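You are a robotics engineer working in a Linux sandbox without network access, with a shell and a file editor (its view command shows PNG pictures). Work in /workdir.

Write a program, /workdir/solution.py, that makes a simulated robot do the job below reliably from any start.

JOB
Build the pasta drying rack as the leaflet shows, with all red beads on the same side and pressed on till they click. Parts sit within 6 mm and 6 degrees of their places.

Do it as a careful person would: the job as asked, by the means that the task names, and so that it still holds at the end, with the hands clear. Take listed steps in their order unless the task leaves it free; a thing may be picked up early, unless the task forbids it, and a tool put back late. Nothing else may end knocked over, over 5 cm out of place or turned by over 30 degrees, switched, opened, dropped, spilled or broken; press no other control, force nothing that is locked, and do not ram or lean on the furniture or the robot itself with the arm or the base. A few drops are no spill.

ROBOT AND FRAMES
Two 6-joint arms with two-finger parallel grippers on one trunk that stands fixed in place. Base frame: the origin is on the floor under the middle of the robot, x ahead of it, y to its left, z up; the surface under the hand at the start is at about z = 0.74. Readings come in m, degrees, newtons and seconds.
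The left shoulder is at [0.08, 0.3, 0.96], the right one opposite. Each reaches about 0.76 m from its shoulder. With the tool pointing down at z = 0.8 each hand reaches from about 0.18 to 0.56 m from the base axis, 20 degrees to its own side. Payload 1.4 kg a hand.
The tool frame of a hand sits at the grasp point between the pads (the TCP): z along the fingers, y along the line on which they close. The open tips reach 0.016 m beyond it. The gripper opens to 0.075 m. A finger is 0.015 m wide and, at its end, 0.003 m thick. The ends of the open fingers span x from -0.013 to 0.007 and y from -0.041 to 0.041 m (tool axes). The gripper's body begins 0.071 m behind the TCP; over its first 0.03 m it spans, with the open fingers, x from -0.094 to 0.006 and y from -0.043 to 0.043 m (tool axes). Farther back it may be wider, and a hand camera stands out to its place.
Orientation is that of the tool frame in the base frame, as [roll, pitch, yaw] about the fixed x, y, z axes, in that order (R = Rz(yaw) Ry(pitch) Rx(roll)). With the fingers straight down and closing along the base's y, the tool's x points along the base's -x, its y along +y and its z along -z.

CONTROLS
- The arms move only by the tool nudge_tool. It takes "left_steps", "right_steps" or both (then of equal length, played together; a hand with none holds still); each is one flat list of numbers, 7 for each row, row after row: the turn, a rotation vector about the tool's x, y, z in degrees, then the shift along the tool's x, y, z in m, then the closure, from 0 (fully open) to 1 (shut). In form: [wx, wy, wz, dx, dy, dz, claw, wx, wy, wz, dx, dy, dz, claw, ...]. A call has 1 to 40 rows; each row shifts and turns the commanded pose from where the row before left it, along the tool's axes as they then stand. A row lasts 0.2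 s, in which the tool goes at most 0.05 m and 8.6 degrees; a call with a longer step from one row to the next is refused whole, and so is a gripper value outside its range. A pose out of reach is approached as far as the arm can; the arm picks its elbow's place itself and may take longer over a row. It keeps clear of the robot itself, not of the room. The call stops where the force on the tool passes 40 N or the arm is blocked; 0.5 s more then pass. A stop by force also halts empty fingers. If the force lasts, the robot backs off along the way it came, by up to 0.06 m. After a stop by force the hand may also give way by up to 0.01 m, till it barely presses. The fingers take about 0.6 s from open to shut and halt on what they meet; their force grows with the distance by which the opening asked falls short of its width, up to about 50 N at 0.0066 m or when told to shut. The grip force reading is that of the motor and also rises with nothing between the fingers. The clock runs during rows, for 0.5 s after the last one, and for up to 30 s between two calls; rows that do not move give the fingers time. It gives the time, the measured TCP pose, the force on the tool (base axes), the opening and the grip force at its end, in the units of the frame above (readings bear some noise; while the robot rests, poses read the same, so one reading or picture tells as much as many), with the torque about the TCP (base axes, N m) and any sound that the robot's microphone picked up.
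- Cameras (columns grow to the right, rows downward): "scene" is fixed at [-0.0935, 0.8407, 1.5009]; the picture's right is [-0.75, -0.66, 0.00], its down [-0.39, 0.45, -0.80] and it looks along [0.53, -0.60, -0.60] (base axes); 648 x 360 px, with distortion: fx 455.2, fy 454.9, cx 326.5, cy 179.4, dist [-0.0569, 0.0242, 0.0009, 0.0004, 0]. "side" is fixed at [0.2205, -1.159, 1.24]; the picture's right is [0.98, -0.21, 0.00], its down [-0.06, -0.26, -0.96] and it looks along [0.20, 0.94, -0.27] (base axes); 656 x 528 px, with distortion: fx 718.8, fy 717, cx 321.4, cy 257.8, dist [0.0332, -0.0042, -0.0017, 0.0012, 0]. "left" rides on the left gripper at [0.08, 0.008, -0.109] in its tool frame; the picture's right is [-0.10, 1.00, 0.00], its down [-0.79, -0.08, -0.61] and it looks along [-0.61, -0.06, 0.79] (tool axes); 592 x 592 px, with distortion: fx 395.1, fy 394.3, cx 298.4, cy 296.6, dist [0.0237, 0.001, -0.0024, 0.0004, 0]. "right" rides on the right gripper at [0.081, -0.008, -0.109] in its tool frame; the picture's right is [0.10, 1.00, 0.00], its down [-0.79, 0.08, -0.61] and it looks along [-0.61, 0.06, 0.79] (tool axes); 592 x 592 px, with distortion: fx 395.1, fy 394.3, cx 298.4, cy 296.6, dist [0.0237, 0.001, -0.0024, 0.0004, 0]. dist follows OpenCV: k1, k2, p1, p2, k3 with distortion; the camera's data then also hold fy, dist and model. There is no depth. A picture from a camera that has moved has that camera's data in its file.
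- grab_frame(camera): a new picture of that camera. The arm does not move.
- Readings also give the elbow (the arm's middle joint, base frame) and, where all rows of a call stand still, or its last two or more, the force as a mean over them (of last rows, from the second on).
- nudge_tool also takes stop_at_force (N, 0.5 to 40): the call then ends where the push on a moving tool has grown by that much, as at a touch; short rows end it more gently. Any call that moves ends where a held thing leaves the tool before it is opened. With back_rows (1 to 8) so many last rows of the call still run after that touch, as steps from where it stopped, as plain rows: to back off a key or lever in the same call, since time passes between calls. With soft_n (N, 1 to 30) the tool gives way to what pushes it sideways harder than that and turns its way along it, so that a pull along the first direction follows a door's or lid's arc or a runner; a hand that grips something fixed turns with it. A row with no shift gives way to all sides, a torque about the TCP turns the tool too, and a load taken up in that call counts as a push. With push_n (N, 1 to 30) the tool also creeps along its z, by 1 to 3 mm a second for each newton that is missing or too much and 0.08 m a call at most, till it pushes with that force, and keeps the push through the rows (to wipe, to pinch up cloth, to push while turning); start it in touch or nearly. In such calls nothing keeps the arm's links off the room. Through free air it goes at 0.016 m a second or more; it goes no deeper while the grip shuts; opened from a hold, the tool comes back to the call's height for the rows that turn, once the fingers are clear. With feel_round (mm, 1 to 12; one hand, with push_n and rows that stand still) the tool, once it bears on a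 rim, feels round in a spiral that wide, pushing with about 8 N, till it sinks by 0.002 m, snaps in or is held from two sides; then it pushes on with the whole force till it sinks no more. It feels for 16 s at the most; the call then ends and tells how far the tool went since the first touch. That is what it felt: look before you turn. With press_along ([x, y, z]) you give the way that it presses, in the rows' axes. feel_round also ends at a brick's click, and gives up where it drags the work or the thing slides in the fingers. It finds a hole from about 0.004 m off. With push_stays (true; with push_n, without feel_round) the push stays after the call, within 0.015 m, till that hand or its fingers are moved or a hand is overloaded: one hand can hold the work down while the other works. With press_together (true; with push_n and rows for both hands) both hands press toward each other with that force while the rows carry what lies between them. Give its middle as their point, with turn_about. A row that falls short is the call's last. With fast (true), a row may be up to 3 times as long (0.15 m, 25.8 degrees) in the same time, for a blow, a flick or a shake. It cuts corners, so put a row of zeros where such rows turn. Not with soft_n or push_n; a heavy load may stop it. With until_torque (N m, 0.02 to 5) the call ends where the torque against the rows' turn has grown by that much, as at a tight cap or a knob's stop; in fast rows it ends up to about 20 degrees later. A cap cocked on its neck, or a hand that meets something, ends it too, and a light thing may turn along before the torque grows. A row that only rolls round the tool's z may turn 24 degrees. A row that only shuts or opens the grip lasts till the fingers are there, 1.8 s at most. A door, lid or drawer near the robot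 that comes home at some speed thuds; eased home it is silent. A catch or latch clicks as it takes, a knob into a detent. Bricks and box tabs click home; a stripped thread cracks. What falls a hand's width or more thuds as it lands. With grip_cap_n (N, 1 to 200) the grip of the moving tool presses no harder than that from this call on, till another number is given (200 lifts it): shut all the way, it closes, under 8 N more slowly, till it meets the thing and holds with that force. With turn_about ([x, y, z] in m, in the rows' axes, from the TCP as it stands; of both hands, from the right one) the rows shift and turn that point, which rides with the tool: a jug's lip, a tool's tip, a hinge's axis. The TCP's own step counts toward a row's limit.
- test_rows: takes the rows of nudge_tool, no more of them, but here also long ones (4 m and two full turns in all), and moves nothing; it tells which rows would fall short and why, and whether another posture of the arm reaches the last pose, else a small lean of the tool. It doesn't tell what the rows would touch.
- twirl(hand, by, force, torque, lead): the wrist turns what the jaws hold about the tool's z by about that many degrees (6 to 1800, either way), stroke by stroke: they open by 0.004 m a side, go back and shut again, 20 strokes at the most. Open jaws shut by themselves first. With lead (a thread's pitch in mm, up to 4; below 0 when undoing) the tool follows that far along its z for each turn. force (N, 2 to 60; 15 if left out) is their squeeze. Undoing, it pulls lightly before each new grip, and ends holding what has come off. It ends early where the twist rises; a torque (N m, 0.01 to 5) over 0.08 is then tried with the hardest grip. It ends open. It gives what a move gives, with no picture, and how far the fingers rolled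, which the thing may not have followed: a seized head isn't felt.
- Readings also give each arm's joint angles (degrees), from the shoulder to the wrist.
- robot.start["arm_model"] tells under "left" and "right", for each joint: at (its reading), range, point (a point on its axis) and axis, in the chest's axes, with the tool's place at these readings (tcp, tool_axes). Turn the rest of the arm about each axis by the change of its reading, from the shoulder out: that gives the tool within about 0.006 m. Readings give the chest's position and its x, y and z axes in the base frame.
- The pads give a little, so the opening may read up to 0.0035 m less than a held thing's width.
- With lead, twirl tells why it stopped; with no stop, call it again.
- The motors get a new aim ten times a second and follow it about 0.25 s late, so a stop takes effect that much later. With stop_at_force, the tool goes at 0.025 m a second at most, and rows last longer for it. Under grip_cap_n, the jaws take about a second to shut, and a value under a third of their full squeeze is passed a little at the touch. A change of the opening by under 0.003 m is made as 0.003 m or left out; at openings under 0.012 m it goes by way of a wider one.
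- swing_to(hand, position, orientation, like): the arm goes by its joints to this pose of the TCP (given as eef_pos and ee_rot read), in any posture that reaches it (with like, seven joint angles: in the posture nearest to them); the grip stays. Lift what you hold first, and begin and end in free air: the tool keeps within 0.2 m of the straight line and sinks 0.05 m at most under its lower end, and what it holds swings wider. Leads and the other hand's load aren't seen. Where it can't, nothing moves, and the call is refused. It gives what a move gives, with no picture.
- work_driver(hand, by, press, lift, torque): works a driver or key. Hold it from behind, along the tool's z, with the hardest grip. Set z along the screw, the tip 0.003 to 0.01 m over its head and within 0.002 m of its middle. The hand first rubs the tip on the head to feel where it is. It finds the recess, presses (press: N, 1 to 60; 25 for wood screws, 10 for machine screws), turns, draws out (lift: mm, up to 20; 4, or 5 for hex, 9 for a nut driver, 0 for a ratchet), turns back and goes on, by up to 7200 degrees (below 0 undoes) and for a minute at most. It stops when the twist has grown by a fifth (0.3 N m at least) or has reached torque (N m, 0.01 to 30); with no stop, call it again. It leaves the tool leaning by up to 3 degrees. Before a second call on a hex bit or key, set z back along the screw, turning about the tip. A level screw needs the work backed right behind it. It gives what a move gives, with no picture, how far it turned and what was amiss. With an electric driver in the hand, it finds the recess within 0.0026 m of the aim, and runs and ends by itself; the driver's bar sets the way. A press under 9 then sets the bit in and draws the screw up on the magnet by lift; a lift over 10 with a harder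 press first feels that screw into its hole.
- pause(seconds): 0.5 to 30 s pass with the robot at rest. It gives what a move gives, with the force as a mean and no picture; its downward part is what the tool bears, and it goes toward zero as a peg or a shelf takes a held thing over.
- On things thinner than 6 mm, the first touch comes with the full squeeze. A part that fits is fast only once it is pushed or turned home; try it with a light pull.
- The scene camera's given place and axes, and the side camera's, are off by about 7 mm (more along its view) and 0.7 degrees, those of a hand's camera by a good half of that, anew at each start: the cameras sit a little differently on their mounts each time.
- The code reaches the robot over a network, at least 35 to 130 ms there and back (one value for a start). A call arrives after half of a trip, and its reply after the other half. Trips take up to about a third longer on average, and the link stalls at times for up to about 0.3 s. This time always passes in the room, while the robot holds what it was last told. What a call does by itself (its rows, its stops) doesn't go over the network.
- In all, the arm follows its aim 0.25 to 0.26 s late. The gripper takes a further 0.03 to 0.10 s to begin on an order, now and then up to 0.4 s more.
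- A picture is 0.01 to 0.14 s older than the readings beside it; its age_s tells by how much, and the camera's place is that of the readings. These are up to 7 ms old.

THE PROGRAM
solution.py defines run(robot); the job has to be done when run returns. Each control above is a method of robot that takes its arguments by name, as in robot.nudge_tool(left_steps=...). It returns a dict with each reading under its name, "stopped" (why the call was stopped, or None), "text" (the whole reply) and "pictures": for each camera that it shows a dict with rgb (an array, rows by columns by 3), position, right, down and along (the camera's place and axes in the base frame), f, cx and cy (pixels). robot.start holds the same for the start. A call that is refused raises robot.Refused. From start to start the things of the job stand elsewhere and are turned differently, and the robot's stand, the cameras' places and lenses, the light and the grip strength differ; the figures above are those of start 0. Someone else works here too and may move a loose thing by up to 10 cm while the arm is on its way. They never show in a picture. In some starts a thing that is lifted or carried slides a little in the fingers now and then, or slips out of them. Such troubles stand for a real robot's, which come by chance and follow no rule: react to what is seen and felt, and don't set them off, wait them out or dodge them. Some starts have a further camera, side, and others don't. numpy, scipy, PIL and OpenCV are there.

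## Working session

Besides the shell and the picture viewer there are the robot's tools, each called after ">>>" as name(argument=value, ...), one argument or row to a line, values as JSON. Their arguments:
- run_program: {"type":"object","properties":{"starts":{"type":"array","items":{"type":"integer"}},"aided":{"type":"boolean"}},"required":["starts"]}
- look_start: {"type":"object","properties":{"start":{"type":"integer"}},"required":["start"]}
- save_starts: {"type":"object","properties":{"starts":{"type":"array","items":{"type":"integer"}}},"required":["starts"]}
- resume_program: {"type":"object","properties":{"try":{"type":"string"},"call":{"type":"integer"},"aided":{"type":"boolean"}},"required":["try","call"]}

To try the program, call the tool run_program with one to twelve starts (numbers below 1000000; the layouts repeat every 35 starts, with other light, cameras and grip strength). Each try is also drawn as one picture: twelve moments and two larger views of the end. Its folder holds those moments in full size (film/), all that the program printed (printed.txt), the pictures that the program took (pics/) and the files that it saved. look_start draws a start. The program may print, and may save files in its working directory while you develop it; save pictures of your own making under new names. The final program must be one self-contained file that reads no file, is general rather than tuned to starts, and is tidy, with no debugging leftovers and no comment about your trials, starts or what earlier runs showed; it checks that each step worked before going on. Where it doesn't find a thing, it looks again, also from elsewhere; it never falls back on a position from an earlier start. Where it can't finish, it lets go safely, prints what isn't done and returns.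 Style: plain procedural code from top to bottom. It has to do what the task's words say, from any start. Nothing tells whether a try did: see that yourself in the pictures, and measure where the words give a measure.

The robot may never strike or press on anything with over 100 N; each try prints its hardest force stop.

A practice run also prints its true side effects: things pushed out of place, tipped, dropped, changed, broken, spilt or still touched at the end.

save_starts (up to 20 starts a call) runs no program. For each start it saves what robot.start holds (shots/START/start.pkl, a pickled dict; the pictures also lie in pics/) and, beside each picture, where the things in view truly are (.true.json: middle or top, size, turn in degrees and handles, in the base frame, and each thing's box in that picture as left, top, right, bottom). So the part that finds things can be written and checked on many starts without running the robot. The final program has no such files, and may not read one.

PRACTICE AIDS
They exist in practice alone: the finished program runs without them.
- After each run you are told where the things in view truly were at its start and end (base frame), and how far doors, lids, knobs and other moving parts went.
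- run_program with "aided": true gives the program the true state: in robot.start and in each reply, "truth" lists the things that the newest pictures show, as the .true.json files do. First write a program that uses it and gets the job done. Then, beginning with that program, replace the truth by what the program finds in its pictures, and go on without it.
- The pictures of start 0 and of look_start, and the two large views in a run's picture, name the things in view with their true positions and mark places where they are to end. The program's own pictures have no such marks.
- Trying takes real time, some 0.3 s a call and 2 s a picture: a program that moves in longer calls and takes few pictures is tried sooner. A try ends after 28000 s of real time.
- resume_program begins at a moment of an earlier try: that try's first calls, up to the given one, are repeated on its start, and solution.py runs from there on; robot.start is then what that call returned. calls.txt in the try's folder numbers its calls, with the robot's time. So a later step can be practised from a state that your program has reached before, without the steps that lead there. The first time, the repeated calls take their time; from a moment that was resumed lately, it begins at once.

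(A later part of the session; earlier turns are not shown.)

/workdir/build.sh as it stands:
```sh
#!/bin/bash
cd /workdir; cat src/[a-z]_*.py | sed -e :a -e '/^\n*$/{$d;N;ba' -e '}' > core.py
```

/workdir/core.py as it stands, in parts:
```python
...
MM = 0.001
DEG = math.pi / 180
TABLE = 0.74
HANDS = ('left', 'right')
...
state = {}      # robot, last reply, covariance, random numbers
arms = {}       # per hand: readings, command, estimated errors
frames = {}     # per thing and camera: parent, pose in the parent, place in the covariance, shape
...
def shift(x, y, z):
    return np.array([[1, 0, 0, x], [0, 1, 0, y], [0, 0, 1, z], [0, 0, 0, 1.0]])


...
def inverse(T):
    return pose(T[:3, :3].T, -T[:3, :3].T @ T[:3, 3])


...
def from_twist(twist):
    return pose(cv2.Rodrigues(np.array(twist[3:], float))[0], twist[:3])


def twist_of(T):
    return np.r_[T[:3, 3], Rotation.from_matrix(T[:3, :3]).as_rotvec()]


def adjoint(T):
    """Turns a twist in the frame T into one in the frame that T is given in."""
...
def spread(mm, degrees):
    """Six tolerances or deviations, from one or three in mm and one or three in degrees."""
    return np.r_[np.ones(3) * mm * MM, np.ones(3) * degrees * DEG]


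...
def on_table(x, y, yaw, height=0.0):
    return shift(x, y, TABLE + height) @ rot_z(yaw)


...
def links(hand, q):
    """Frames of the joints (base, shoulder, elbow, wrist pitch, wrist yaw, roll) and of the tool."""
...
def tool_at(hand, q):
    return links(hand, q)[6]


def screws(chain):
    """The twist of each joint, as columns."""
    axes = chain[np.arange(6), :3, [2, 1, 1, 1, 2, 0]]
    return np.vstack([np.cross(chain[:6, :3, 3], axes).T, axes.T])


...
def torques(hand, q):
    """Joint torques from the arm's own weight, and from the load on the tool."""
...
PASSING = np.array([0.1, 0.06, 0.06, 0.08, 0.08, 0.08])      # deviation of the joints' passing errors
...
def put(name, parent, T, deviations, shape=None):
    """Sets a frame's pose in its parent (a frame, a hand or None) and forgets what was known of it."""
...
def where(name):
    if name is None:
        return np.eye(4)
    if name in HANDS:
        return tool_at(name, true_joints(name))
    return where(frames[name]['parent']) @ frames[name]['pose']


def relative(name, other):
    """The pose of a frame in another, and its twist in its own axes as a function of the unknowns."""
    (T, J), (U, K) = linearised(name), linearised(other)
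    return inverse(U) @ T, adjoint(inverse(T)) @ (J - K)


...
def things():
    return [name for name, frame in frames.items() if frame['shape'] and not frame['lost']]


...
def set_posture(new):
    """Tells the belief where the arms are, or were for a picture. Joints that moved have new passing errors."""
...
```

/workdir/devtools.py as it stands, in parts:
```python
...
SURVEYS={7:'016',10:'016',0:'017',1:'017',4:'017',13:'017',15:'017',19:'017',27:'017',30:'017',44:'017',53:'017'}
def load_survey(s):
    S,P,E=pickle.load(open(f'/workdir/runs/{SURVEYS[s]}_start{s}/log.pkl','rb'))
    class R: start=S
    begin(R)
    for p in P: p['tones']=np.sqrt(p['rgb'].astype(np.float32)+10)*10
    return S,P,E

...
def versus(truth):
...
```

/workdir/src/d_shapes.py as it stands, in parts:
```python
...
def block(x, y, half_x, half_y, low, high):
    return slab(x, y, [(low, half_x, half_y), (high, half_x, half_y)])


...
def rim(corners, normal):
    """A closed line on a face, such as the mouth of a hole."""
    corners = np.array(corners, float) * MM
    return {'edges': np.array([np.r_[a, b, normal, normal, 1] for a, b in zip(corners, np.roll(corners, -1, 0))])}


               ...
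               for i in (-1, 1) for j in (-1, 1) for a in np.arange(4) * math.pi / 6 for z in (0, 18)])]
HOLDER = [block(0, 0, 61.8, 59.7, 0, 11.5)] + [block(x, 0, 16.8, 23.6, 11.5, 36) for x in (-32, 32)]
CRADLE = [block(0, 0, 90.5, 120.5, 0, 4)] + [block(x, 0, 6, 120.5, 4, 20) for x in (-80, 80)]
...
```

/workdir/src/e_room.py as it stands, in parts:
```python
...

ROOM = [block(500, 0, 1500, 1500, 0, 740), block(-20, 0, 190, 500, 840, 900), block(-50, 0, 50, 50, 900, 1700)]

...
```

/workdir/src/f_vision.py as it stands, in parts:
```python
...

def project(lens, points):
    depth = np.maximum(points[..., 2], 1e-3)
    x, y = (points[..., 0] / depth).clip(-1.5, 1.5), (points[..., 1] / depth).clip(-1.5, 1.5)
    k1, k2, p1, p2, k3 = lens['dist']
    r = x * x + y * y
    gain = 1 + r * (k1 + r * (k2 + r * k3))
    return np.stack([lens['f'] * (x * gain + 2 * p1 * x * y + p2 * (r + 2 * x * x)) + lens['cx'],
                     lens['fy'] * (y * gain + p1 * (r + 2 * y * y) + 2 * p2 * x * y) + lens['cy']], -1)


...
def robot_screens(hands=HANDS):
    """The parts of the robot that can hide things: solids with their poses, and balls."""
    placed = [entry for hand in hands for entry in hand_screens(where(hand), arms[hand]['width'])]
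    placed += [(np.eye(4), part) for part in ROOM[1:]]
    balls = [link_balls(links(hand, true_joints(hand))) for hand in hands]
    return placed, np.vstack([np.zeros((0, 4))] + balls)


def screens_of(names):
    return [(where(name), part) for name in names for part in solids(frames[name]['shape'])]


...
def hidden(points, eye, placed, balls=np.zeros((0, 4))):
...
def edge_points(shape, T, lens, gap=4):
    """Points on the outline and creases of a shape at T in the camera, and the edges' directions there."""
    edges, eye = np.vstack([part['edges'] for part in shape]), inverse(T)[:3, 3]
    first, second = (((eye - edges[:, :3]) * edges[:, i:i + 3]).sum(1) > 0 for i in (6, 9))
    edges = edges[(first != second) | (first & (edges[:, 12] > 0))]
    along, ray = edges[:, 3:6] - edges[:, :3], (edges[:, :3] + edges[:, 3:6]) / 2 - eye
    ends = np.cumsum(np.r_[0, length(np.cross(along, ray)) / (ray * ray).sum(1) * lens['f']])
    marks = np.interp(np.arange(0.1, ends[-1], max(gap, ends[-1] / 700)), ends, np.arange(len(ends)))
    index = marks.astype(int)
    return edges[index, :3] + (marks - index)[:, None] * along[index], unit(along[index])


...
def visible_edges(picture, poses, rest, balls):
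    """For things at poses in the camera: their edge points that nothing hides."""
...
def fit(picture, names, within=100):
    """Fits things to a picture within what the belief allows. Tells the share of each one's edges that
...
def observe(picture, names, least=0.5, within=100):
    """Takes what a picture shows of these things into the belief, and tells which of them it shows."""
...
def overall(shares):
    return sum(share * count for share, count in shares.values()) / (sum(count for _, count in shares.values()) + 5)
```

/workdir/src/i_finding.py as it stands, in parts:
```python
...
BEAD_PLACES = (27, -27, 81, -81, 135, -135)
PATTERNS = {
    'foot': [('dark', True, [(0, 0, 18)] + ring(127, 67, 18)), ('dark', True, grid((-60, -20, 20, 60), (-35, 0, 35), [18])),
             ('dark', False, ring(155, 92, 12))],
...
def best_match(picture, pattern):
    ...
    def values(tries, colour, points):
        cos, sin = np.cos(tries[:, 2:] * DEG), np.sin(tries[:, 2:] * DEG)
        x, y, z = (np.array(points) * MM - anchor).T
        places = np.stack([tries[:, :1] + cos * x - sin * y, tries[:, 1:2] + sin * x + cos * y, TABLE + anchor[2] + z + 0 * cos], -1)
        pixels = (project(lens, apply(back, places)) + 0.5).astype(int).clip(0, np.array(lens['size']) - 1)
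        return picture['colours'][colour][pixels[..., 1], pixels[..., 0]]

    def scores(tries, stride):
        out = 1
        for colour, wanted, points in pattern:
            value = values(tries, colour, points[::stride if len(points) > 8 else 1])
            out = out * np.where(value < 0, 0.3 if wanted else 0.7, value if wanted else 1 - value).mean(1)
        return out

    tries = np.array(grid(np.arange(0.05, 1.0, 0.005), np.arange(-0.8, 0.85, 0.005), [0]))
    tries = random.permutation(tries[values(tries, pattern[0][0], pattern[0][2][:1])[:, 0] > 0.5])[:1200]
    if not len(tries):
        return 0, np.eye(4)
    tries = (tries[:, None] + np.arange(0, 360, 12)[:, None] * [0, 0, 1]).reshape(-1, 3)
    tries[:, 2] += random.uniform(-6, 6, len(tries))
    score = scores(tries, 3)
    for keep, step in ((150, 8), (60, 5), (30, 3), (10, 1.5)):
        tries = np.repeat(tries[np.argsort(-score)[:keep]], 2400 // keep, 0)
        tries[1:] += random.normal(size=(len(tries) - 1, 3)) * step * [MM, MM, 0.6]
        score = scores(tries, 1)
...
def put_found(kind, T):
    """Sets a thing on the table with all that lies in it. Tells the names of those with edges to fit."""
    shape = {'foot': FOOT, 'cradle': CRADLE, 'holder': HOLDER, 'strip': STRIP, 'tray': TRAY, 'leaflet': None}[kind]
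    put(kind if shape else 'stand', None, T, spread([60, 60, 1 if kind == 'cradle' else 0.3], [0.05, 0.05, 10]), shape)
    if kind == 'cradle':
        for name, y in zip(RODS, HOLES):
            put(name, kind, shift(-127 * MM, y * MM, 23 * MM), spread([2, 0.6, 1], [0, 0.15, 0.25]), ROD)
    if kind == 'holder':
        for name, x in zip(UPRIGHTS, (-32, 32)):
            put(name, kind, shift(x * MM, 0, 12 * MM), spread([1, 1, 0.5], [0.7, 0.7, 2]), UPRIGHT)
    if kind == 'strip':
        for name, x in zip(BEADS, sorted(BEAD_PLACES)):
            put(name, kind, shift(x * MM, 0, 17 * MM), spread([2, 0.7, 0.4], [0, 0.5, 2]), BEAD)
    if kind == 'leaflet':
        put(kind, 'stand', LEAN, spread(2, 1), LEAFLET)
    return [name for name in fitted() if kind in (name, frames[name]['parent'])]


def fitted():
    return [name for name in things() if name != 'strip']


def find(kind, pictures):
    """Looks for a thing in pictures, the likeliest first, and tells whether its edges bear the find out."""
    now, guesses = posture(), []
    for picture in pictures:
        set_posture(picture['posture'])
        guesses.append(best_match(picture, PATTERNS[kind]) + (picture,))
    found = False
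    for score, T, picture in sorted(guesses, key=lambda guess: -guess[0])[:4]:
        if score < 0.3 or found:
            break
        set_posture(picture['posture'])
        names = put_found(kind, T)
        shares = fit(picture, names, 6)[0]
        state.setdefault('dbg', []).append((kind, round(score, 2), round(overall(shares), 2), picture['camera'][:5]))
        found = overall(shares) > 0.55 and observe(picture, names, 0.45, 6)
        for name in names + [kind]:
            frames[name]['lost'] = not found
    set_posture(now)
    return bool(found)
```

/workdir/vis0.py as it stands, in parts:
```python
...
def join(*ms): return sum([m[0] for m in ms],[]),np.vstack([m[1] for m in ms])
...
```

View /workdir/tmp/m.png

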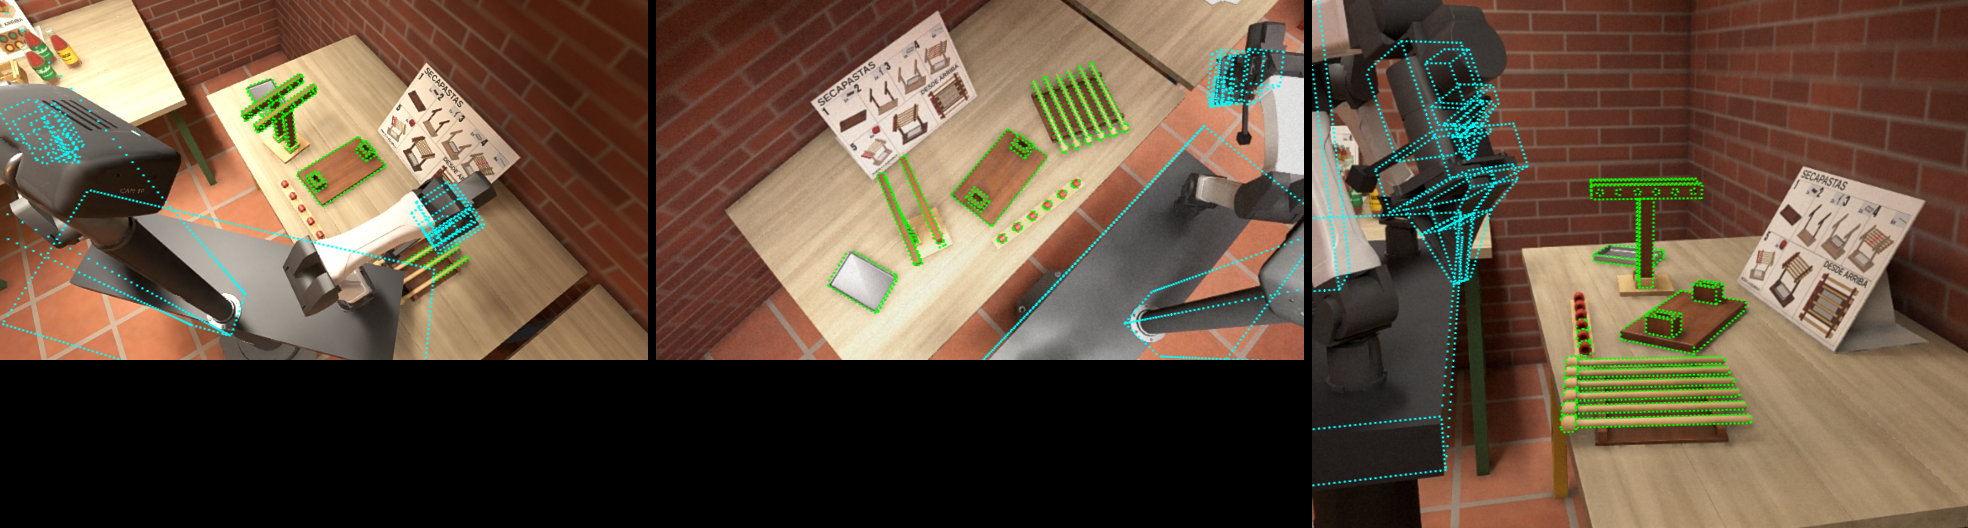

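View /workdir/tmp/z.png

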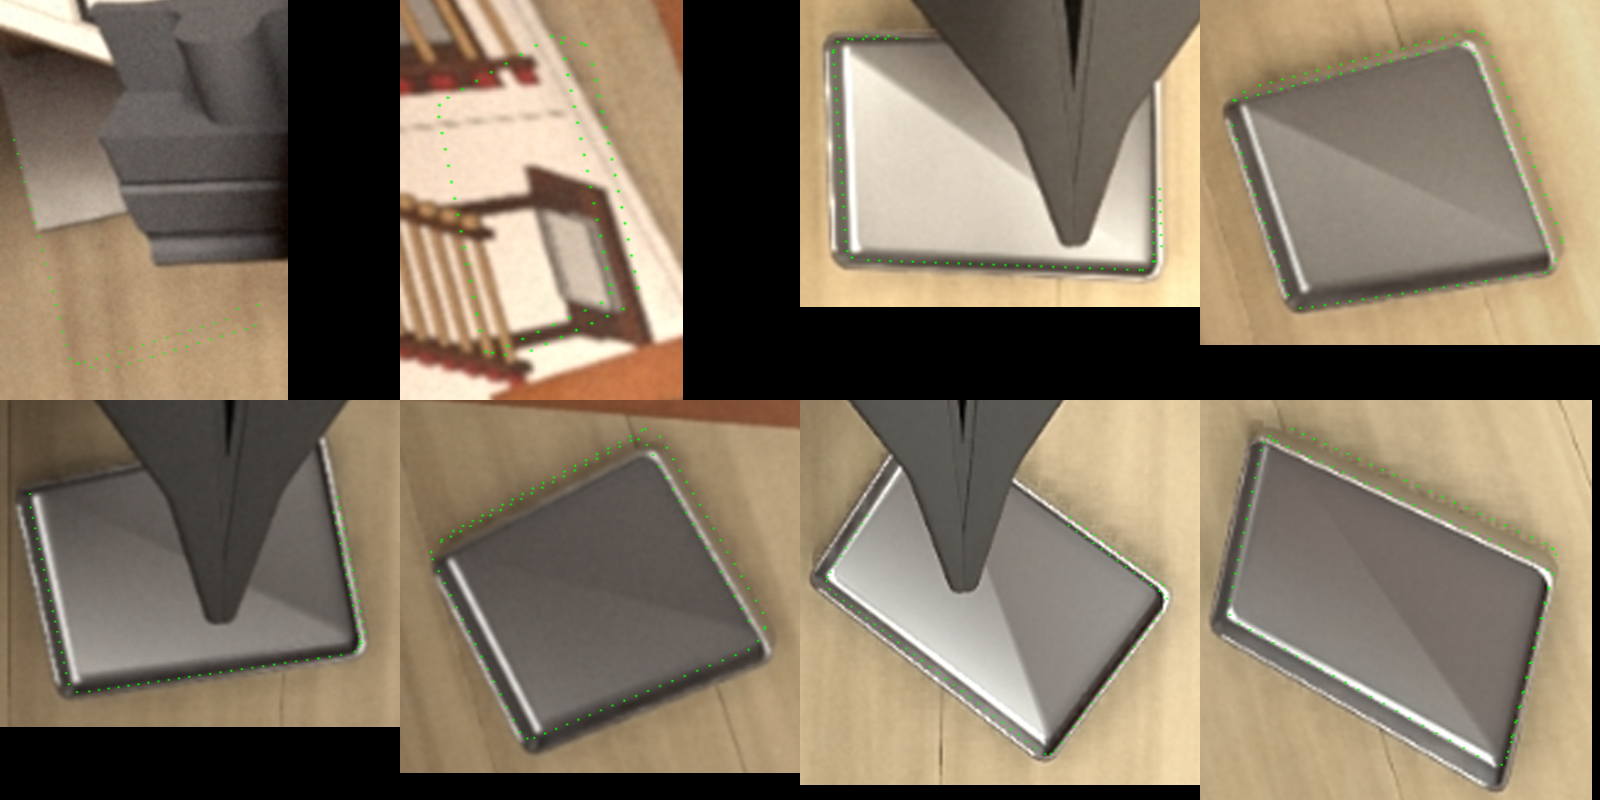

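```bash
cd /workdir && python - <<'EOF'
s=open('src/d_shapes.py').read()
a=s.index("TRAY = ");b=s.index("HOLDER =")
s=s[:a]+'''TRAY = [dict(block(0, 0, 78, 55, 0, 18), edges=np.zeros((0, 13))),
        rim([(math.copysign(72, math.cos(a)) + 6 * math.cos(a), math.copysign(49, math.sin(a)) + 6 * math.sin(a), 18)
             for a in np.add.outer(np.arange(4) * 90, [1, 30, 60, 89]).ravel() * DEG], [0, 0, 1])]
'''+s[b:]
open('src/d_shapes.py','w').write(s)
s=open('src/e_room.py').read()
s=s.replace("block(-20, 0, 190, 500, 840, 900), block(-50, 0, 50, 50, 900, 1700)","block(0, 0, 160, 440, 835, 900), block(-50, 0, 50, 50, 900, 1700)")
open('src/e_room.py','w').write(s)
s=open('src/f_vision.py').read()
s=s.replace('''def project(lens''','''def hues(picture):
    """The picture without its light and shade, for the shiny tray."""
    logs = np.log(picture['rgb'].astype(np.float32) + 10)
    return dict({key: picture[key] for key in ('camera', 'lens', 'rgb', 'posture')},
                tones=cv2.GaussianBlur(logs - logs.mean(2, keepdims=True), (0, 0), 0.8) * 150)


def project(lens''',1)
s=s.replace("    along, ray = edges[:, 3:6]","    if not len(edges):\n        return np.zeros((0, 3)), np.zeros((0, 3))\n    along, ray = edges[:, 3:6]")
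open('src/f_vision.py','w').write(s)
s=open('src/i_finding.py').read()
s=s.replace('''    tries = random.permutation(tries[values(tries, pattern[0][0], pattern[0][2][:1])[:, 0] > 0.5])[:1200]
''','''    tries = tries[values(tries, pattern[0][0], pattern[0][2][:1])[:, 0] > 0.5]
    known = hidden(tries + [0, 0, TABLE + anchor[2]], inverse(back)[:3, 3], screens_of(things()))
    tries = random.permutation(tries[~known])[:1200]
''')
s=s.replace("""    return [name for name in fitted() if kind in (name, frames[name]['parent'])]""","""    return [name for name in things() if kind in (name, frames[name]['parent']) and name != 'strip']""")
s=s.replace("if name != 'strip']\n\n\ndef find","if name not in ('strip', 'tray')]\n\n\ndef find")
s=s.replace("        names = put_found(kind, T)\n","        names, picture = put_found(kind, T), hues(picture) if kind == 'tray' else picture\n")
s=s.replace("PATTERNS = {\n","PATTERNS = {\n")
open('src/i_finding.py','w').write(s)
EOF
./build.sh; cat > t.py <<'EOF'
from devtools import *
import time,sys
for s in map(int,sys.argv[1:]) if sys.argv[1:] else SURVEYS:
    S,P,E=load_survey(s);t=time.time();state['dbg']=[]
    Q=[p for k,p in enumerate(P) if k<len(P)-2 and p['camera'][0]!='l' or k==1]
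    got=[k for k in ('foot','cradle','leaflet','holder','strip','tray') if find(k,Q)]
    print(s,round(time.time()-t,1),' '.join('%s:%.2f/%.2f/%s'%(d[0][:4],*d[1:3],d[3][:2]) for d in state['dbg']))
    def seen(p):
        set_posture(p['posture']);C=inverse(where(p['camera']));rb,b=robot_screens();return -len(visible_edges(p,{n:C@where(n) for n in fitted()},rb,b))
    o=[]
    for p in sorted(Q,key=seen)+sorted(P[-8:-2],key=seen):
        set_posture(p['posture']);sh=fit(p,fitted())[0];observe(p,fitted());o.append('%s%.2f'%(p['camera'][0],overall(sh)))
    print('   ',' '.join(o));print('   ',versus(E),arms['left']['errors'][12:],arms['right']['errors'][12:])
EOF
OMP_NUM_THREADS=1 python t.py
```

```text
7 8.8 foot:0.89/0.75/ri crad:0.65/0.91/ri leaf:0.82/0.97/ri hold:0.72/0.79/si stri:1.00/0.73/ri tray:0.97/0.76/sc
    s0.84 r0.77 r0.82 s0.85 r0.87 r0.87 r0.81 r0.89 l0.72 r0.82 l0.80 l0.78 l0.82 l0.76 l0.75 l0.89
    foot(-3,-3,-0) tray(2,-2,-0) upri(0,-2,0) rod(-8,-3,1) bead(-4,-1,0) [-0.    0.15] [0.02 0.25]
10 7.4 foot:0.90/0.73/ri crad:0.76/0.93/ri leaf:0.91/0.92/ri stri:1.00/0.95/ri tray:0.97/0.67/sc
    s0.89 s0.79 r0.90 r0.85 r0.90 r0.92 r0.92 r0.86 l0.86 r0.89 l0.75 l0.85 l0.75 l0.81 l0.86 l0.91
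    foot(-5,10,-0) tray(-19,-0,0) rod(4,10,-1) bead(-8,6,1) [0.02 0.29] [ 0.02 -0.07]
0 8.6 foot:0.86/0.76/ri crad:0.82/0.92/ri leaf:0.95/0.94/si hold:0.73/0.87/sc stri:1.00/0.93/ri tray:0.99/0.81/sc
    r0.77 r0.91 s0.73 r0.79 r0.81 s0.75 r0.85 l0.72 r0.93 r0.86 l0.84 l0.79 l0.81 l0.77 l0.74 l0.00
    foot(2,-5,-1) tray(3,-6,-0) upri(5,-4,-1) rod(-2,-5,0) bead(2,-3,1) [0.03 0.02] [ 0.  -0.2]
1 8.8 foot:0.95/0.84/sc crad:0.90/0.85/ri leaf:0.71/0.93/si hold:0.49/0.94/ri stri:1.00/0.91/ri tray:0.71/0.60/si
    s0.68 r0.85 r0.87 s0.81 r0.86 r0.86 r0.85 r0.83 r0.91 l0.57 l0.67 l0.73 l0.70 l0.40 l0.64 l0.00
    foot(-9,6,-0) tray(312,-608,0) upri(-14,6,-0) rod(-7,6,-1) bead(-12,5,0) [0.16 0.31] [0.   0.16]
4 8.8 foot:0.84/0.84/ri crad:0.87/0.94/ri leaf:0.94/0.96/sc hold:0.48/0.85/si stri:1.00/0.91/ri tray:0.99/0.76/sc
    r0.86 r0.91 s0.77 s0.61 r0.83 r0.88 l0.52 r0.88 r0.88 r0.86 l0.36 l0.83 l0.74 l0.79 l0.69 l0.19
    foot(9,-3,-0) tray(10,-9,0) upri(12,-3,0) rod(6,-4,0) bead(9,-5,1) [ 0.03 -0.09] [ 0.01 -0.06]
13 8.7 foot:0.80/0.85/ri crad:0.84/0.90/ri leaf:0.54/0.21/sc leaf:0.53/0.97/ri hold:0.75/0.22/ri hold:0.67/0.13/si hold:0.53/0.92/ri stri:0.96/0.93/ri tray:0.66/0.74/si
    s0.68 r0.88 r0.82 s0.81 r0.86 r0.90 r0.85 r0.88 l0.67 r0.90 l0.80 l0.80 l0.75 l0.78 l0.79 l0.63
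    foot(8,-4,-0) tray(7,-4,0) upri(10,-3,-0) rod(5,-5,1) bead(9,-1,0) [ 0.   -0.18] [0.02 0.04]
15 8.8 foot:0.85/0.75/ri crad:0.83/0.82/ri leaf:0.93/0.95/sc hold:0.60/0.39/ri hold:0.55/0.66/ri stri:1.00/0.95/ri tray:0.73/0.62/sc
    s0.80 s0.67 r0.67 r0.65 r0.68 r0.60 r0.72 r0.69 r0.53 l0.67 l0.64 l0.69 l0.67 l0.59 l0.67 l0.00
    foot(-6,12,-0) tray(-21,11,-0) upri(-22,16,-1) rod(12,9,1) bead(-10,8,1) [0.04 0.24] [ 0.05 -0.02]
19 8.3 foot:0.85/0.88/sc crad:0.77/0.79/ri leaf:0.94/0.89/sc hold:0.63/0.55/ri hold:0.57/0.79/ri stri:1.00/0.82/ri tray:0.93/0.81/sc
    s0.82 r0.67 s0.63 r0.40 r0.57 r0.69 r0.56 r0.52 l0.75 r0.63 l0.52 l0.38 l0.60 l0.69 l0.83 l0.00
    foot(-5,1,-0) tray(-2,-0,0) upri(-4,-1,1) rod(-18,-2,-1) bead(-7,-3,-0) [0.04 0.61] [-0.    0.14]
27 9.2 foot:0.74/0.65/si crad:0.67/0.90/ri leaf:0.89/0.97/ri hold:0.81/0.84/sc stri:1.00/0.93/ri tray:1.00/0.83/si
    s0.88 r0.84 r0.84 r0.79 s0.70 r0.81 r0.72 r0.88 l0.70 r0.85 l0.71 l0.61 l0.42 l0.77 l0.82 l0.55
    foot(8,2,1) tray(8,6,-0) upri(8,2,-1) rod(8,3,-2) bead(9,1,0) [0.06 0.14] [0.03 0.12]
30 7.8 foot:0.96/0.84/ri crad:0.47/0.61/ri leaf:0.69/0.91/si hold:0.61/0.82/si stri:0.98/0.86/si tray:1.00/0.86/si
    s0.83 r0.77 r0.71 s0.70 r0.57 r0.58 r0.74 r0.91 r0.93 l0.83 l0.75 l0.78 l0.77 l0.86 l0.00 l0.00
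    foot(-2,-4,-0) tray(0,-3,-0) upri(-1,-5,0) rod(22,22,0) bead(-6,-6,1) [0.   0.38] [0.01 0.4 ]
44 8.9 foot:0.84/0.72/ri crad:0.71/0.91/ri leaf:0.76/0.89/si hold:0.58/0.78/si stri:0.94/0.82/si tray:1.00/0.79/si
    s0.82 r0.88 s0.80 r0.73 r0.78 r0.76 r0.78 r0.83 l0.75 r0.70 l0.74 l0.71 l0.63 l0.79 l0.70 l0.51
    foot(9,0,-0) tray(6,4,0) upri(8,1,0) rod(8,-0,1) bead(9,-3,0) [0.05 0.31] [ 0.03 -0.11]
53 8.3 foot:0.75/0.75/ri crad:0.70/0.89/ri leaf:0.86/0.89/sc hold:0.49/0.74/si stri:1.00/0.79/ri tray:0.62/0.48/ri tray:0.62/0.55/ri tray:0.58/0.45/ri tray:0.56/0.44/sc
    s0.79 r0.77 r0.84 s0.85 r0.80 r0.82 r0.84 r0.80 l0.79 r0.83 l0.79 l0.73 l0.69 l0.83 l0.78 l0.80
    foot(-4,-11,-1) upri(4,-10,-0) rod(-16,-11,0) bead(-7,-6,1) [ 0.09 -0.17] [0.01 0.08]
```

```bash
cd /workdir && cat > cal3.py <<'EOF'
from devtools import *
import sys
OUT={}
for s in SURVEYS:
    S,P,E=load_survey(s);core.PASSING[:]=[.1,.06,.06,.08,.08,.08]
    T={k:[t for t in E if k in t['name']] for k in('foot','upright','rod','bead')}
    mid=lambda k:np.mean([t['centre'] for t in T[k]],0)[:2]
    put_found('foot',on_table(*mid('foot'),T['foot'][0]['yaw']));put_found('holder',on_table(*mid('upright'),T['upright'][0]['yaw']))
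    put_found('cradle',on_table(*mid('rod'),T['rod'][0]['yaw']+90)@shift(.007,0,0))
    b=np.array([t['centre'] for t in T['bead']]);d=b[b[:,1].argmin()]-b[b[:,1].argmax()];put_found('strip',on_table(*mid('bead'),math.atan2(d[1],d[0])/DEG))
    for k in('foot','holder','cradle','strip'):
        pl=frames[k]['place'];state['cov'][pl,pl]=np.diag(spread([1,1,.3],[.03,.03,.4])**2)
    H=[p for p in P[1:] if p['camera'][0] in'lr'];cams={}
    for p in H: set_posture(p['posture']);cams[id(p)]=where(p['camera'])
    res=[]
    for rnd in(0,1):
        for p in H:
            set_posture(p['posture']);q=dict(p,camera='free');put('free',None,cams[id(p)],spread(12,2) if rnd==0 else spread(8,1.2))
            sh=fit(q,fitted())[0]
            if overall(sh)>.6 and len(sh)>2: observe(q,fitted(),.45);cams[id(p)]=where('free')
            if rnd and overall(sh)>.6 and len(sh)>2:
                J=relative('free','foot')[1];res.append((p['camera'].split()[0],p['posture'],where('free'),J@state['cov']@J.T,overall(sh)))
    OUT[s]=(res,{h:frames[h+' camera']['pose'] for h in HANDS});print(s,len(res),np.round([r[-1] for r in res],2),versus(E))
pickle.dump(OUT,open('tmp/cal3.pkl','wb'))
EOF
OMP_NUM_THREADS=1 python cal3.py
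```

```text
7 13 [0.76 0.75 0.86 0.85 0.82 0.85 0.81 0.78 0.8  0.82 0.81 0.78 0.8 ] foot(1,-1,-0) upri(1,2,1) rod(-0,-2,0) bead(-0,2,1)
10 13 [0.77 0.86 0.91 0.88 0.92 0.89 0.83 0.89 0.72 0.79 0.63 0.85 0.78] foot(0,-0,-0) upri(1,1,-0) rod(1,-1,-0) bead(0,0,1)
0 12 [0.74 0.83 0.91 0.82 0.81 0.82 0.82 0.86 0.8  0.8  0.79 0.78] foot(1,-0,-0) upri(1,1,0) rod(0,-1,-0) bead(1,1,0)
1 12 [0.65 0.84 0.8  0.91 0.84 0.83 0.86 0.91 0.67 0.76 0.71 0.67] foot(1,-0,0) upri(-0,1,0) rod(0,-1,-0) bead(0,1,-0)
4 13 [0.71 0.84 0.88 0.91 0.89 0.83 0.85 0.84 0.78 0.82 0.84 0.77 0.72] foot(1,0,-0) upri(1,-0,-0) rod(0,-1,-0) bead(1,1,0)
13 13 [0.77 0.79 0.82 0.88 0.88 0.87 0.85 0.9  0.8  0.83 0.84 0.74 0.78] foot(1,-0,-0) upri(1,1,0) rod(0,-3,0) bead(1,3,-1)
15 9 [0.88 0.9  0.77 0.83 0.62 0.7  0.68 0.77 0.67] foot(2,-1,-0) upri(-8,4,-1) rod(-1,-2,-0) bead(3,0,0)
19 13 [0.81 0.74 0.77 0.75 0.79 0.66 0.74 0.76 0.82 0.73 0.89 0.8  0.79] foot(0,-0,-0) upri(1,1,1) rod(0,-1,-1) bead(-1,2,-1)
27 13 [0.87 0.89 0.89 0.91 0.9  0.89 0.87 0.91 0.85 0.81 0.88 0.81 0.78] foot(1,0,-0) upri(0,0,0) rod(1,-1,0) bead(0,1,1)
30 11 [0.67 0.81 0.84 0.78 0.84 0.89 0.94 0.85 0.86 0.76 0.78] foot(1,0,-0) upri(1,-0,1) rod(-2,-1,1) bead(-1,-1,0)
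44 13 [0.85 0.78 0.81 0.85 0.79 0.81 0.79 0.79 0.76 0.86 0.79 0.77 0.89] foot(1,-0,-0) upri(1,1,-0) rod(-0,-1,-0) bead(1,0,0)
53 14 [0.84 0.76 0.8  0.85 0.82 0.79 0.82 0.8  0.78 0.82 0.86 0.82 0.79 0.79] foot(0,-0,-0) upri(0,1,0) rod(0,-2,0) bead(1,-1,-0)
```

```bash
cd /workdir && cat > cal4.py <<'EOF'
from devtools import *
from scipy.optimize import least_squares
D=pickle.load(open('tmp/cal3.pkl','rb'));load_survey(0)
def run(s,h,extra=False):
    res=[r for r in D[s][0] if r[0]==h];C0=D[s][1][h]
    if len(res)<5: return
    def f(x,raw=False):
        o=[]
        for _,po,T,cov,_ in res:
            q=po[h][0];tq=torques(h,q)[0];M=from_twist(np.r_[x[14:17]*MM,x[17:20]*DEG])@tool_at(h,q+x[:6]+po[h][1]+tq*np.repeat(x[12:14],3))@C0@from_twist(np.r_[x[6:9]*MM,x[9:12]*DEG])
            e=twist_of(inverse(T)@M)
            o.append(e/spread(1,1) if raw else np.linalg.solve(np.linalg.cholesky(cov+np.diag(spread(.4,.05)**2)),e))
        if raw: return np.array(o)
        return np.r_[np.ravel(o),x[:6]/2,x[6:9]/3,x[9:12]/.4,(x[12]-.08)/.1,(x[13]-.3)/.5,x[14:17]/([.5,.5,.3] if not extra else 5),x[17:20]/(.03 if not extra else .5)]
    r=least_squares(f,np.zeros(20),loss='soft_l1',f_scale=2);e=f(r.x,True)
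    print(s,h[0],len(res),'off',r.x[:6].round(1),'cam',r.x[6:9].round(0),'flex',r.x[12:14],'base' if extra else '',r.x[14:].round(1) if extra else '','rms',np.sqrt((e**2).mean(0)),'chi %.1f'%np.sqrt((r.fun[:-20]**2).mean()))
import sys
for s in D:
    if s!=15:
        for h in HANDS: run(s,h,len(sys.argv)>1)
EOF
OMP_NUM_THREADS=1 python cal4.py
```

```text
7 l 6 off [ 0.1  0.4 -1.   0.7  0.2 -0.2] cam [ 1. -4.  4.] flex [0.05 0.  ]   rms [1.07 1.29 0.64 0.29 0.1  0.2 ] chi 2.0
7 r 7 off [-0.6 -0.2 -0.6  2.3  1.8 -1.2] cam [-1. -4. -1.] flex [0.03 0.3 ]   rms [1.84 1.73 0.98 0.18 0.24 0.04] chi 1.0
10 l 6 off [ 0.4 -0.2 -0.2  1.8  0.1 -0. ] cam [ 2. -2.  1.] flex [0.02 0.42]   rms [0.87 0.86 0.43 0.11 0.16 0.06] chi 1.3
10 r 7 off [-0.1  0.  -0.4 -1.1  0.3  0. ] cam [-2. -1. -2.] flex [ 0.05 -0.05]   rms [1.7  1.89 0.76 0.25 0.23 0.1 ] chi 1.6
0 l 6 off [-0.1 -0.2 -0.3 -1.   0.6 -0.5] cam [-1. -3.  1.] flex [0.07 0.01]   rms [0.94 0.52 0.43 0.07 0.1  0.1 ] chi 1.1
0 r 6 off [ 0.7  0.5 -0.6  0.8 -2.3 -2. ] cam [-0.  5. -0.] flex [ 0.01 -0.2 ]   rms [0.52 1.44 0.41 0.35 0.12 0.13] chi 2.3
1 l 5 off [ 0.9  0.8 -1.3  4.1  0.1  6.4] cam [-1.  2.  6.] flex [-0.    0.57]   rms [0.91 1.57 0.66 0.29 0.08 0.2 ] chi 2.2
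1 r 7 off [ 0.8  0.6 -0.9  1.6 -2.5 -1.8] cam [ -3.  -1. -10.] flex [-0.01  0.17]   rms [1.2  1.33 0.7  0.26 0.12 0.08] chi 1.8
4 l 6 off [ 0.4 -0.8  0.6 -4.8 -1.1 -4.7] cam [  2.  -1. -15.] flex [0.07 0.16]   rms [0.96 1.74 0.56 0.12 0.12 0.05] chi 0.9
4 r 7 off [-0.4  0.1  0.3 -1.1  1.2 -0.2] cam [-1. -3.  1.] flex [ 0.03 -0.18]   rms [1.1  1.4  0.87 0.23 0.12 0.1 ] chi 1.6
13 l 6 off [ 0.   0.5 -0.7 -1.3  0.3 -0.3] cam [ -1.   1. -10.] flex [ 0.03 -0.03]   rms [0.46 0.81 0.44 0.15 0.07 0.11] chi 1.3
13 r 7 off [ 0.6 -0.2 -0.  -1.2 -1.7 -1.3] cam [-1. -1. -1.] flex [ 0.04 -0.09]   rms [0.81 1.41 0.38 0.13 0.11 0.09] chi 1.0
19 l 6 off [ 0.4 -0.2 -0.3 -0.4 -0.9  0.5] cam [-1. -1.  2.] flex [0.04 0.21]   rms [1.88 1.99 0.47 0.32 0.16 0.16] chi 1.4
19 r 7 off [-0.2  0.5 -0.2  6.  -0.2 -3.1] cam [-0. -9. -3.] flex [-0.    0.24]   rms [0.99 1.17 1.26 0.18 0.18 0.06] chi 1.5
27 l 6 off [ 0.5  0.3 -0.4 -1.8 -0.7  1.1] cam [ 7. -3.  3.] flex [0.04 0.11]   rms [1.2  0.81 0.45 0.14 0.13 0.13] chi 1.4
27 r 7 off [-0.3 -0.7  0.4 -1.9  1.4  1. ] cam [  2.  -1. -13.] flex [0.06 0.01]   rms [1.03 0.51 0.52 0.07 0.06 0.1 ] chi 1.1
30 r 7 off [ 0.6  0.2 -0.8  0.9 -2.2 -0.4] cam [-0. -3.  6.] flex [0.01 0.26]   rms [0.42 0.54 0.43 0.08 0.05 0.04] chi 0.7
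44 l 6 off [ 0.4 -0.3  0.3 -2.8 -0.6 -2.4] cam [-1. -1. -1.] flex [0.07 0.37]   rms [0.86 2.61 1.77 0.27 0.23 0.08] chi 1.8
44 r 7 off [ 0.3  0.3  0.1 -2.5 -0.7 -1.6] cam [-1. -4. -0.] flex [ 0.04 -0.15]   rms [2.43 3.39 1.38 0.42 0.23 0.18] chi 1.5
53 l 7 off [-0.6  0.4 -0.1 -0.9  2.5 -1.5] cam [ 2. -3.  3.] flex [ 0.01 -0.2 ]   rms [1.21 1.24 1.   0.18 0.24 0.12] chi 1.8
53 r 7 off [ 0.6  0.2  0.1  3.8 -2.1  1.6] cam [ 2. -4.  8.] flex [0.02 0.04]   rms [1.97 1.82 0.64 0.31 0.38 0.1 ] chi 2.2
```

```bash
cd /workdir && cat > cal5.py <<'EOF'
from devtools import *
from scipy.optimize import least_squares,minimize
D=pickle.load(open('tmp/cal3.pkl','rb'));load_survey(0)
sets=[]
for s in D:
  for h in HANDS:
    res=[r for r in D[s][0] if r[0]==h];C0=D[s][1][h]
    if len(res)<5 or s==15: continue
    def model(x,po): return tool_at(h,po[h][0]+x[:6])@C0@from_twist(np.r_[x[6:9]*MM,x[9:12]*DEG])
    f=lambda x:np.r_[np.ravel([twist_of(inverse(T)@model(x,po))/spread(1,.15) for _,po,T,_,_ in res]),x[:6]/2,x[6:9]/4,x[9:]/.4]
    x=least_squares(f,np.zeros(12)).x;G={};y=[];covs=[]
    for _,po,T,cov,_ in res:
        q=po[h][0];ch=links(h,q+x[:6]);M=model(x,po);Ad=adjoint(inverse(M));Jq=Ad@screws(ch)*DEG;tq=torques(h,q)[0];Jc=np.diag(spread(1,1))
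        y.append(twist_of(inverse(M)@T)+Jq@x[:6]+Jc@x[6:]);covs.append(cov)
        g={'camxy':Jc[:,:2],'camz':Jc[:,2:3],'camr':Jc[:,3:],'baseT':Ad[:,:3]*MM,'baseR':(Ad@adjoint(ch[0]))[:,3:5]*DEG,
           'linkT':np.hstack([(Ad@adjoint(ch[k]))[:,:3]*MM for k in range(1,6)]),'linkR':np.hstack([(Ad@adjoint(ch[k]))[:,3:]*DEG for k in range(1,6)])}
        for nm,js in(('0',[0]),('12',[1,2]),('345',[3,4,5])):
            g['off'+nm]=Jq[:,js];g['gain'+nm]=(Jq*(q-[0,0,90,60,0,0])/100)[:,js];g['sin'+nm]=np.hstack([(Jq*np.sin(2*q*DEG))[:,js],(Jq*np.cos(2*q*DEG))[:,js]])
            g['pass'+nm]=Jq[:,js];g['slack'+nm]=(Jq*po[h][1])[:,js].sum(1,keepdims=True)
            if nm!='0': g['flex'+nm]=(Jq*tq)[:,js];g['sign'+nm]=(Jq*np.tanh(tq/.05))[:,js];g['mflex'+nm]=g['flex'+nm].sum(1,keepdims=True);g['msign'+nm]=g['sign'+nm].sum(1,keepdims=True)
        for k in g: G.setdefault(k,[]).append(g[k])
    from scipy.linalg import block_diag
    K={k:(block_diag(*[a@a.T for a in v]) if k.startswith('pass') else np.vstack(v)@np.vstack(v).T) for k,v in G.items() if k[0]!='m' and not k.startswith('slack')}
    K['meas']=block_diag(*covs);A=np.hstack([np.vstack(G[k]) for k in G if k[0]=='m' or k.startswith('slack')]);mn=[k for k in G if k[0]=='m' or k.startswith('slack')]
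    sets.append((np.concatenate(y),K,A))
names=list(sets[0][1])
def ev(ls,use,ret=False):
    Cs=[np.linalg.inv(sum(np.exp(2*l)*K[k] for l,k in zip(ls,use))) for y,K,A in sets]
    H=sum(A.T@C@A for (y,K,A),C in zip(sets,Cs))+np.eye(len(mn))*.1;m=np.linalg.solve(H,sum(A.T@C@y for (y,K,A),C in zip(sets,Cs)))
    if ret: return dict(zip(mn,zip(m.round(3).tolist(),np.sqrt(np.diag(np.linalg.inv(H))).round(3).tolist())))
    v=0;g=np.zeros(len(use))
    for (y,K,A),C in zip(sets,Cs):
        r=y-A@m;a=C@r;v+=.5*(r@a-np.linalg.slogdet(C)[1]);W=C-np.outer(a,a);g+=[np.exp(2*l)*(W*K[k]).sum() for l,k in zip(ls,use)]
    return v,g
for use in(names,[n for n in names if n[:3] in('cam','off','pas','mea','fle')]):
    r=minimize(ev,np.full(len(use),-.5),args=(use,),jac=True,method='L-BFGS-B',bounds=[(-7,3)]*len(use))
    print(round(r.fun,1),{k:round(float(np.exp(l)),3) for k,l in zip(use,r.x)},ev(r.x,use,True))
EOF
OMP_NUM_THREADS=1 python cal5.py
```

```text
-4178.7 {'camxy': 2.674, 'camz': 6.008, 'camr': 0.333, 'baseT': 5.912, 'baseR': 0.067, 'linkT': 0.188, 'linkR': 0.001, 'off0': 0.41, 'gain0': 0.003, 'sin0': 0.147, 'pass0': 0.001, 'off12': 0.083, 'gain12': 0.002, 'sin12': 0.001, 'pass12': 0.043, 'flex12': 0.001, 'sign12': 0.083, 'off345': 2.055, 'gain345': 0.001, 'sin345': 0.001, 'pass345': 0.126, 'flex345': 0.197, 'sign345': 0.116, 'meas': 1.793} {'slack0': (1.276, 0.067), 'slack12': (0.0, 3.162), 'mflex12': (0.028, 0.004), 'msign12': (-0.086, 0.046), 'slack345': (1.211, 0.164), 'mflex345': (0.082, 0.071), 'msign345': (-0.096, 0.044)}
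-3788.2 {'camxy': 3.039, 'camz': 10.308, 'camr': 0.316, 'off0': 0.524, 'pass0': 0.124, 'off12': 1.684, 'pass12': 0.001, 'flex12': 0.078, 'off345': 2.374, 'pass345': 0.201, 'flex345': 0.389, 'meas': 4.049} {'slack0': (1.044, 0.128), 'slack12': (0.0, 3.162), 'mflex12': (0.035, 0.018), 'msign12': (-0.141, 0.272), 'slack345': (1.103, 0.272), 'mflex345': (0.045, 0.115), 'msign345': (-0.105, 0.054)}
```

```bash
cd /workdir && python - <<'EOF'
s=open('cal5.py').read()
s=s.replace("sets.append((np.concatenate(y),K,A))","sets.append((np.concatenate(y),K,A));GG.append((s,h,{k:np.vstack(v) for k,v in G.items()}))").replace("sets=[]","sets=[];GG=[]")
s=s.replace("'baseT':Ad[:,:3]*MM,","'baseT':Ad[:,:2]*MM,'baseZ':Ad[:,2:3]*MM,'mZ':Ad[:,2:3]*MM,'mX':Ad[:,:1]*MM,'mcz':Jc[:,2:3],")
s=s[:s.index("for use in(")]+'''
for use in([n for n in names if n[:3] in('cam','off','pas','mea','bas') or n in('flex345','sign345','linkT')],[n for n in names if n[:3] in('cam','off','pas','mea') or n in('baseT','baseZ')],[n for n in names if n[:3] in('cam','off','pas','mea') or n in('baseT','baseZ','flex345')]):
    r=minimize(ev,np.full(len(use),-.5),args=(use,),jac=True,method='L-BFGS-B',bounds=[(-7,3)]*len(use))
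    M=ev(r.x,use,True);print(round(r.fun,1),{k:round(float(np.exp(l)),3) for k,l in zip(use,r.x)},M)
sg=dict(zip(use,np.exp(r.x)));m=np.array([M[k][0] for k in mn])
for (y,K,A),(s,h,G) in zip(sets,GG):
    a=np.linalg.solve(sum(sg[k]**2*K[k] for k in use),y-A@m);print(s,h[0],*[(k,(sg[k]**2*G[k].T@a).round(2 if k[:3] in('off','fle') else 1)) for k in('baseT','baseZ','off0','off12','off345','flex345')])
'''
open('cal5.py','w').write(s)
EOF
OMP_NUM_THREADS=1 python cal5.py | sed 's/array//g;s/[(),]//g'
```

```text
-4188.6 {'camxy': 2.768 'camz': 5.75 'camr': 0.323 'baseT': 6.804 'baseZ': 1.12 'baseR': 0.165 'linkT': 0.255 'off0': 0.433 'pass0': 0.003 'off12': 0.101 'pass12': 0.039 'off345': 2.028 'pass345': 0.119 'flex345': 0.442 'sign345': 0.025 'meas': 1.949} {'mZ': 0.858 0.46 'mX': -0.41 1.36 'mcz': -1.258 1.207 'slack0': 1.119 0.065 'slack12': 0.0 3.162 'mflex12': 0.027 0.004 'msign12': -0.001 0.049 'slack345': 1.354 0.159 'mflex345': -0.078 0.103 'msign345': -0.022 0.039}
-4179.8 {'camxy': 2.821 'camz': 5.72 'camr': 0.317 'baseT': 6.798 'baseZ': 1.165 'off0': 0.413 'pass0': 0.037 'off12': 0.156 'pass12': 0.051 'off345': 2.041 'pass345': 0.14 'meas': 1.954} {'mZ': 1.128 0.466 'mX': -0.598 1.361 'mcz': -0.815 1.202 'slack0': 1.1 0.069 'slack12': 0.0 3.162 'mflex12': 0.025 0.004 'msign12': -0.002 0.047 'slack345': 1.233 0.171 'mflex345': 0.192 0.061 'msign345': -0.122 0.032}
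-4184.6 {'camxy': 2.811 'camz': 5.755 'camr': 0.319 'baseT': 6.77 'baseZ': 0.985 'off0': 0.418 'pass0': 0.044 'off12': 0.186 'pass12': 0.041 'off345': 2.014 'pass345': 0.127 'flex345': 0.405 'meas': 1.944} {'mZ': 0.983 0.444 'mX': -0.51 1.355 'mcz': -1.014 1.207 'slack0': 1.08 0.067 'slack12': 0.0 3.162 'mflex12': 0.027 0.004 'msign12': -0.006 0.049 'slack345': 1.367 0.164 'mflex345': -0.013 0.099 'msign345': -0.047 0.039}
7 l 'baseT' [ 0.8 -1.3] 'baseZ' [0.7] 'off0' [0.13] 'off12' [ 0.19 -0.17] 'off345' [ 0.21  0.28 -0.18] 'flex345' [ 0.15 -0.11  0.  ]
7 r 'baseT' [ 8.2 -6.2] 'baseZ' [-0.5] 'off0' [-0.36] 'off12' [-0.1   0.05] 'off345' [ 1.84  1.81 -0.96] 'flex345' [0.21 0.23 0.  ]
10 l 'baseT' [ 6.8 -3.2] 'baseZ' [-0.7] 'off0' [0.36] 'off12' [-0.26  0.03] 'off345' [1.72 0.2  0.04] 'flex345' [0.4  0.33 0.  ]
10 r 'baseT' [-4.8 -0.5] 'baseZ' [0.4] 'off0' [-0.14] 'off12' [ 0.14 -0.04] 'off345' [-1.44  0.34 -0.02] 'flex345' [ 0.03 -0.46  0.  ]
0 l 'baseT' [-3.8 -0.6] 'baseZ' [0.4] 'off0' [-0.03] 'off12' [ 0.03 -0.14] 'off345' [-1.16  0.57 -0.46] 'flex345' [0.09 0.15 0.  ]
0 r 'baseT' [1.2 2.3] 'baseZ' [0.3] 'off0' [0.45] 'off12' [0.11 0.01] 'off345' [ 0.32 -1.98 -2.3 ] 'flex345' [ 0.06 -0.86 -0.  ]
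1 l 'baseT' [12.3 -9.2] 'baseZ' [0.1] 'off0' [0.68] 'off12' [0.19 0.02] 'off345' [2.94 0.59 6.44] 'flex345' [ 0.85 -0.12  0.  ]
1 r 'baseT' [5.1 3.3] 'baseZ' [-0.2] 'off0' [0.52] 'off12' [-0.03  0.02] 'off345' [ 1.04 -2.27 -2.01] 'flex345' [ 0.19 -0.4  -0.  ]
4 l 'baseT' [-15.7   2.8] 'baseZ' [-0.1] 'off0' [0.47] 'off12' [-0.22 -0.02] 'off345' [-4.31 -1.1  -4.73] 'flex345' [ 0.13  0.04 -0.  ]
4 r 'baseT' [-4.2 -0.8] 'baseZ' [-0.4] 'off0' [-0.48] 'off12' [0.12 0.07] 'off345' [-1.23  1.25 -0.36] 'flex345' [ 0.06 -0.62 -0.  ]
13 l 'baseT' [-7.  -0.4] 'baseZ' [1.1] 'off0' [0.1] 'off12' [ 0.11 -0.17] 'off345' [-1.74  0.3  -0.19] 'flex345' [ 0.09 -0.31 -0.  ]
13 r 'baseT' [-4.  1.] 'baseZ' [0.1] 'off0' [0.41] 'off12' [-0.02 -0.03] 'off345' [-1.32 -1.62 -1.49] 'flex345' [-0.03 -0.18 -0.  ]
19 l 'baseT' [-1.5  1. ] 'baseZ' [-0.1] 'off0' [0.3] 'off12' [-0.1  -0.17] 'off345' [-0.41 -0.89  0.43] 'flex345' [ 0.27  0.13 -0.  ]
19 r 'baseT' [23.   1.2] 'baseZ' [-1.] 'off0' [-0.21] 'off12' [0.07 0.22] 'off345' [ 5.8  -0.08 -3.12] 'flex345' [ 0.27 -0.07  0.  ]
27 l 'baseT' [-8.  -3.6] 'baseZ' [0.4] 'off0' [0.63] 'off12' [ 0.12 -0.18] 'off345' [-2.09 -0.63  1.25] 'flex345' [ 0.28 -0.3  -0.  ]
27 r 'baseT' [-7.2 -4.1] 'baseZ' [-0.] 'off0' [-0.31] 'off12' [-0.09 -0.07] 'off345' [-1.78  1.35  1.08] 'flex345' [ 0.01 -0.   -0.  ]
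30 r 'baseT' [2.2 0.8] 'baseZ' [0.3] 'off0' [0.58] 'off12' [-0.12 -0.08] 'off345' [ 0.37 -2.14 -0.42] 'flex345' [0.15 0.2  0.  ]
44 l 'baseT' [-8.1 -0.3] 'baseZ' [-0.3] 'off0' [0.41] 'off12' [ 0.04 -0.02] 'off345' [-2.54 -0.53 -2.34] 'flex345' [ 0.31 -0.16 -0.  ]
44 r 'baseT' [-8.9  1. ] 'baseZ' [-0.2] 'off0' [0.12] 'off12' [ 0.15 -0.  ] 'off345' [-2.55 -0.67 -1.82] 'flex345' [-0.01 -0.72 -0.  ]
53 l 'baseT' [-3.7 -2.6] 'baseZ' [0.8] 'off0' [-0.38] 'off12' [0.1  0.01] 'off345' [-1.13  2.42 -1.33] 'flex345' [-0.   -0.16 -0.  ]
53 r 'baseT' [14.9 -0. ] 'baseZ' [-1.] 'off0' [0.4] 'off12' [0.12 0.17] 'off345' [ 3.63 -1.91  1.46] 'flex345' [ 0.33 -0.4  -0.  ]
```

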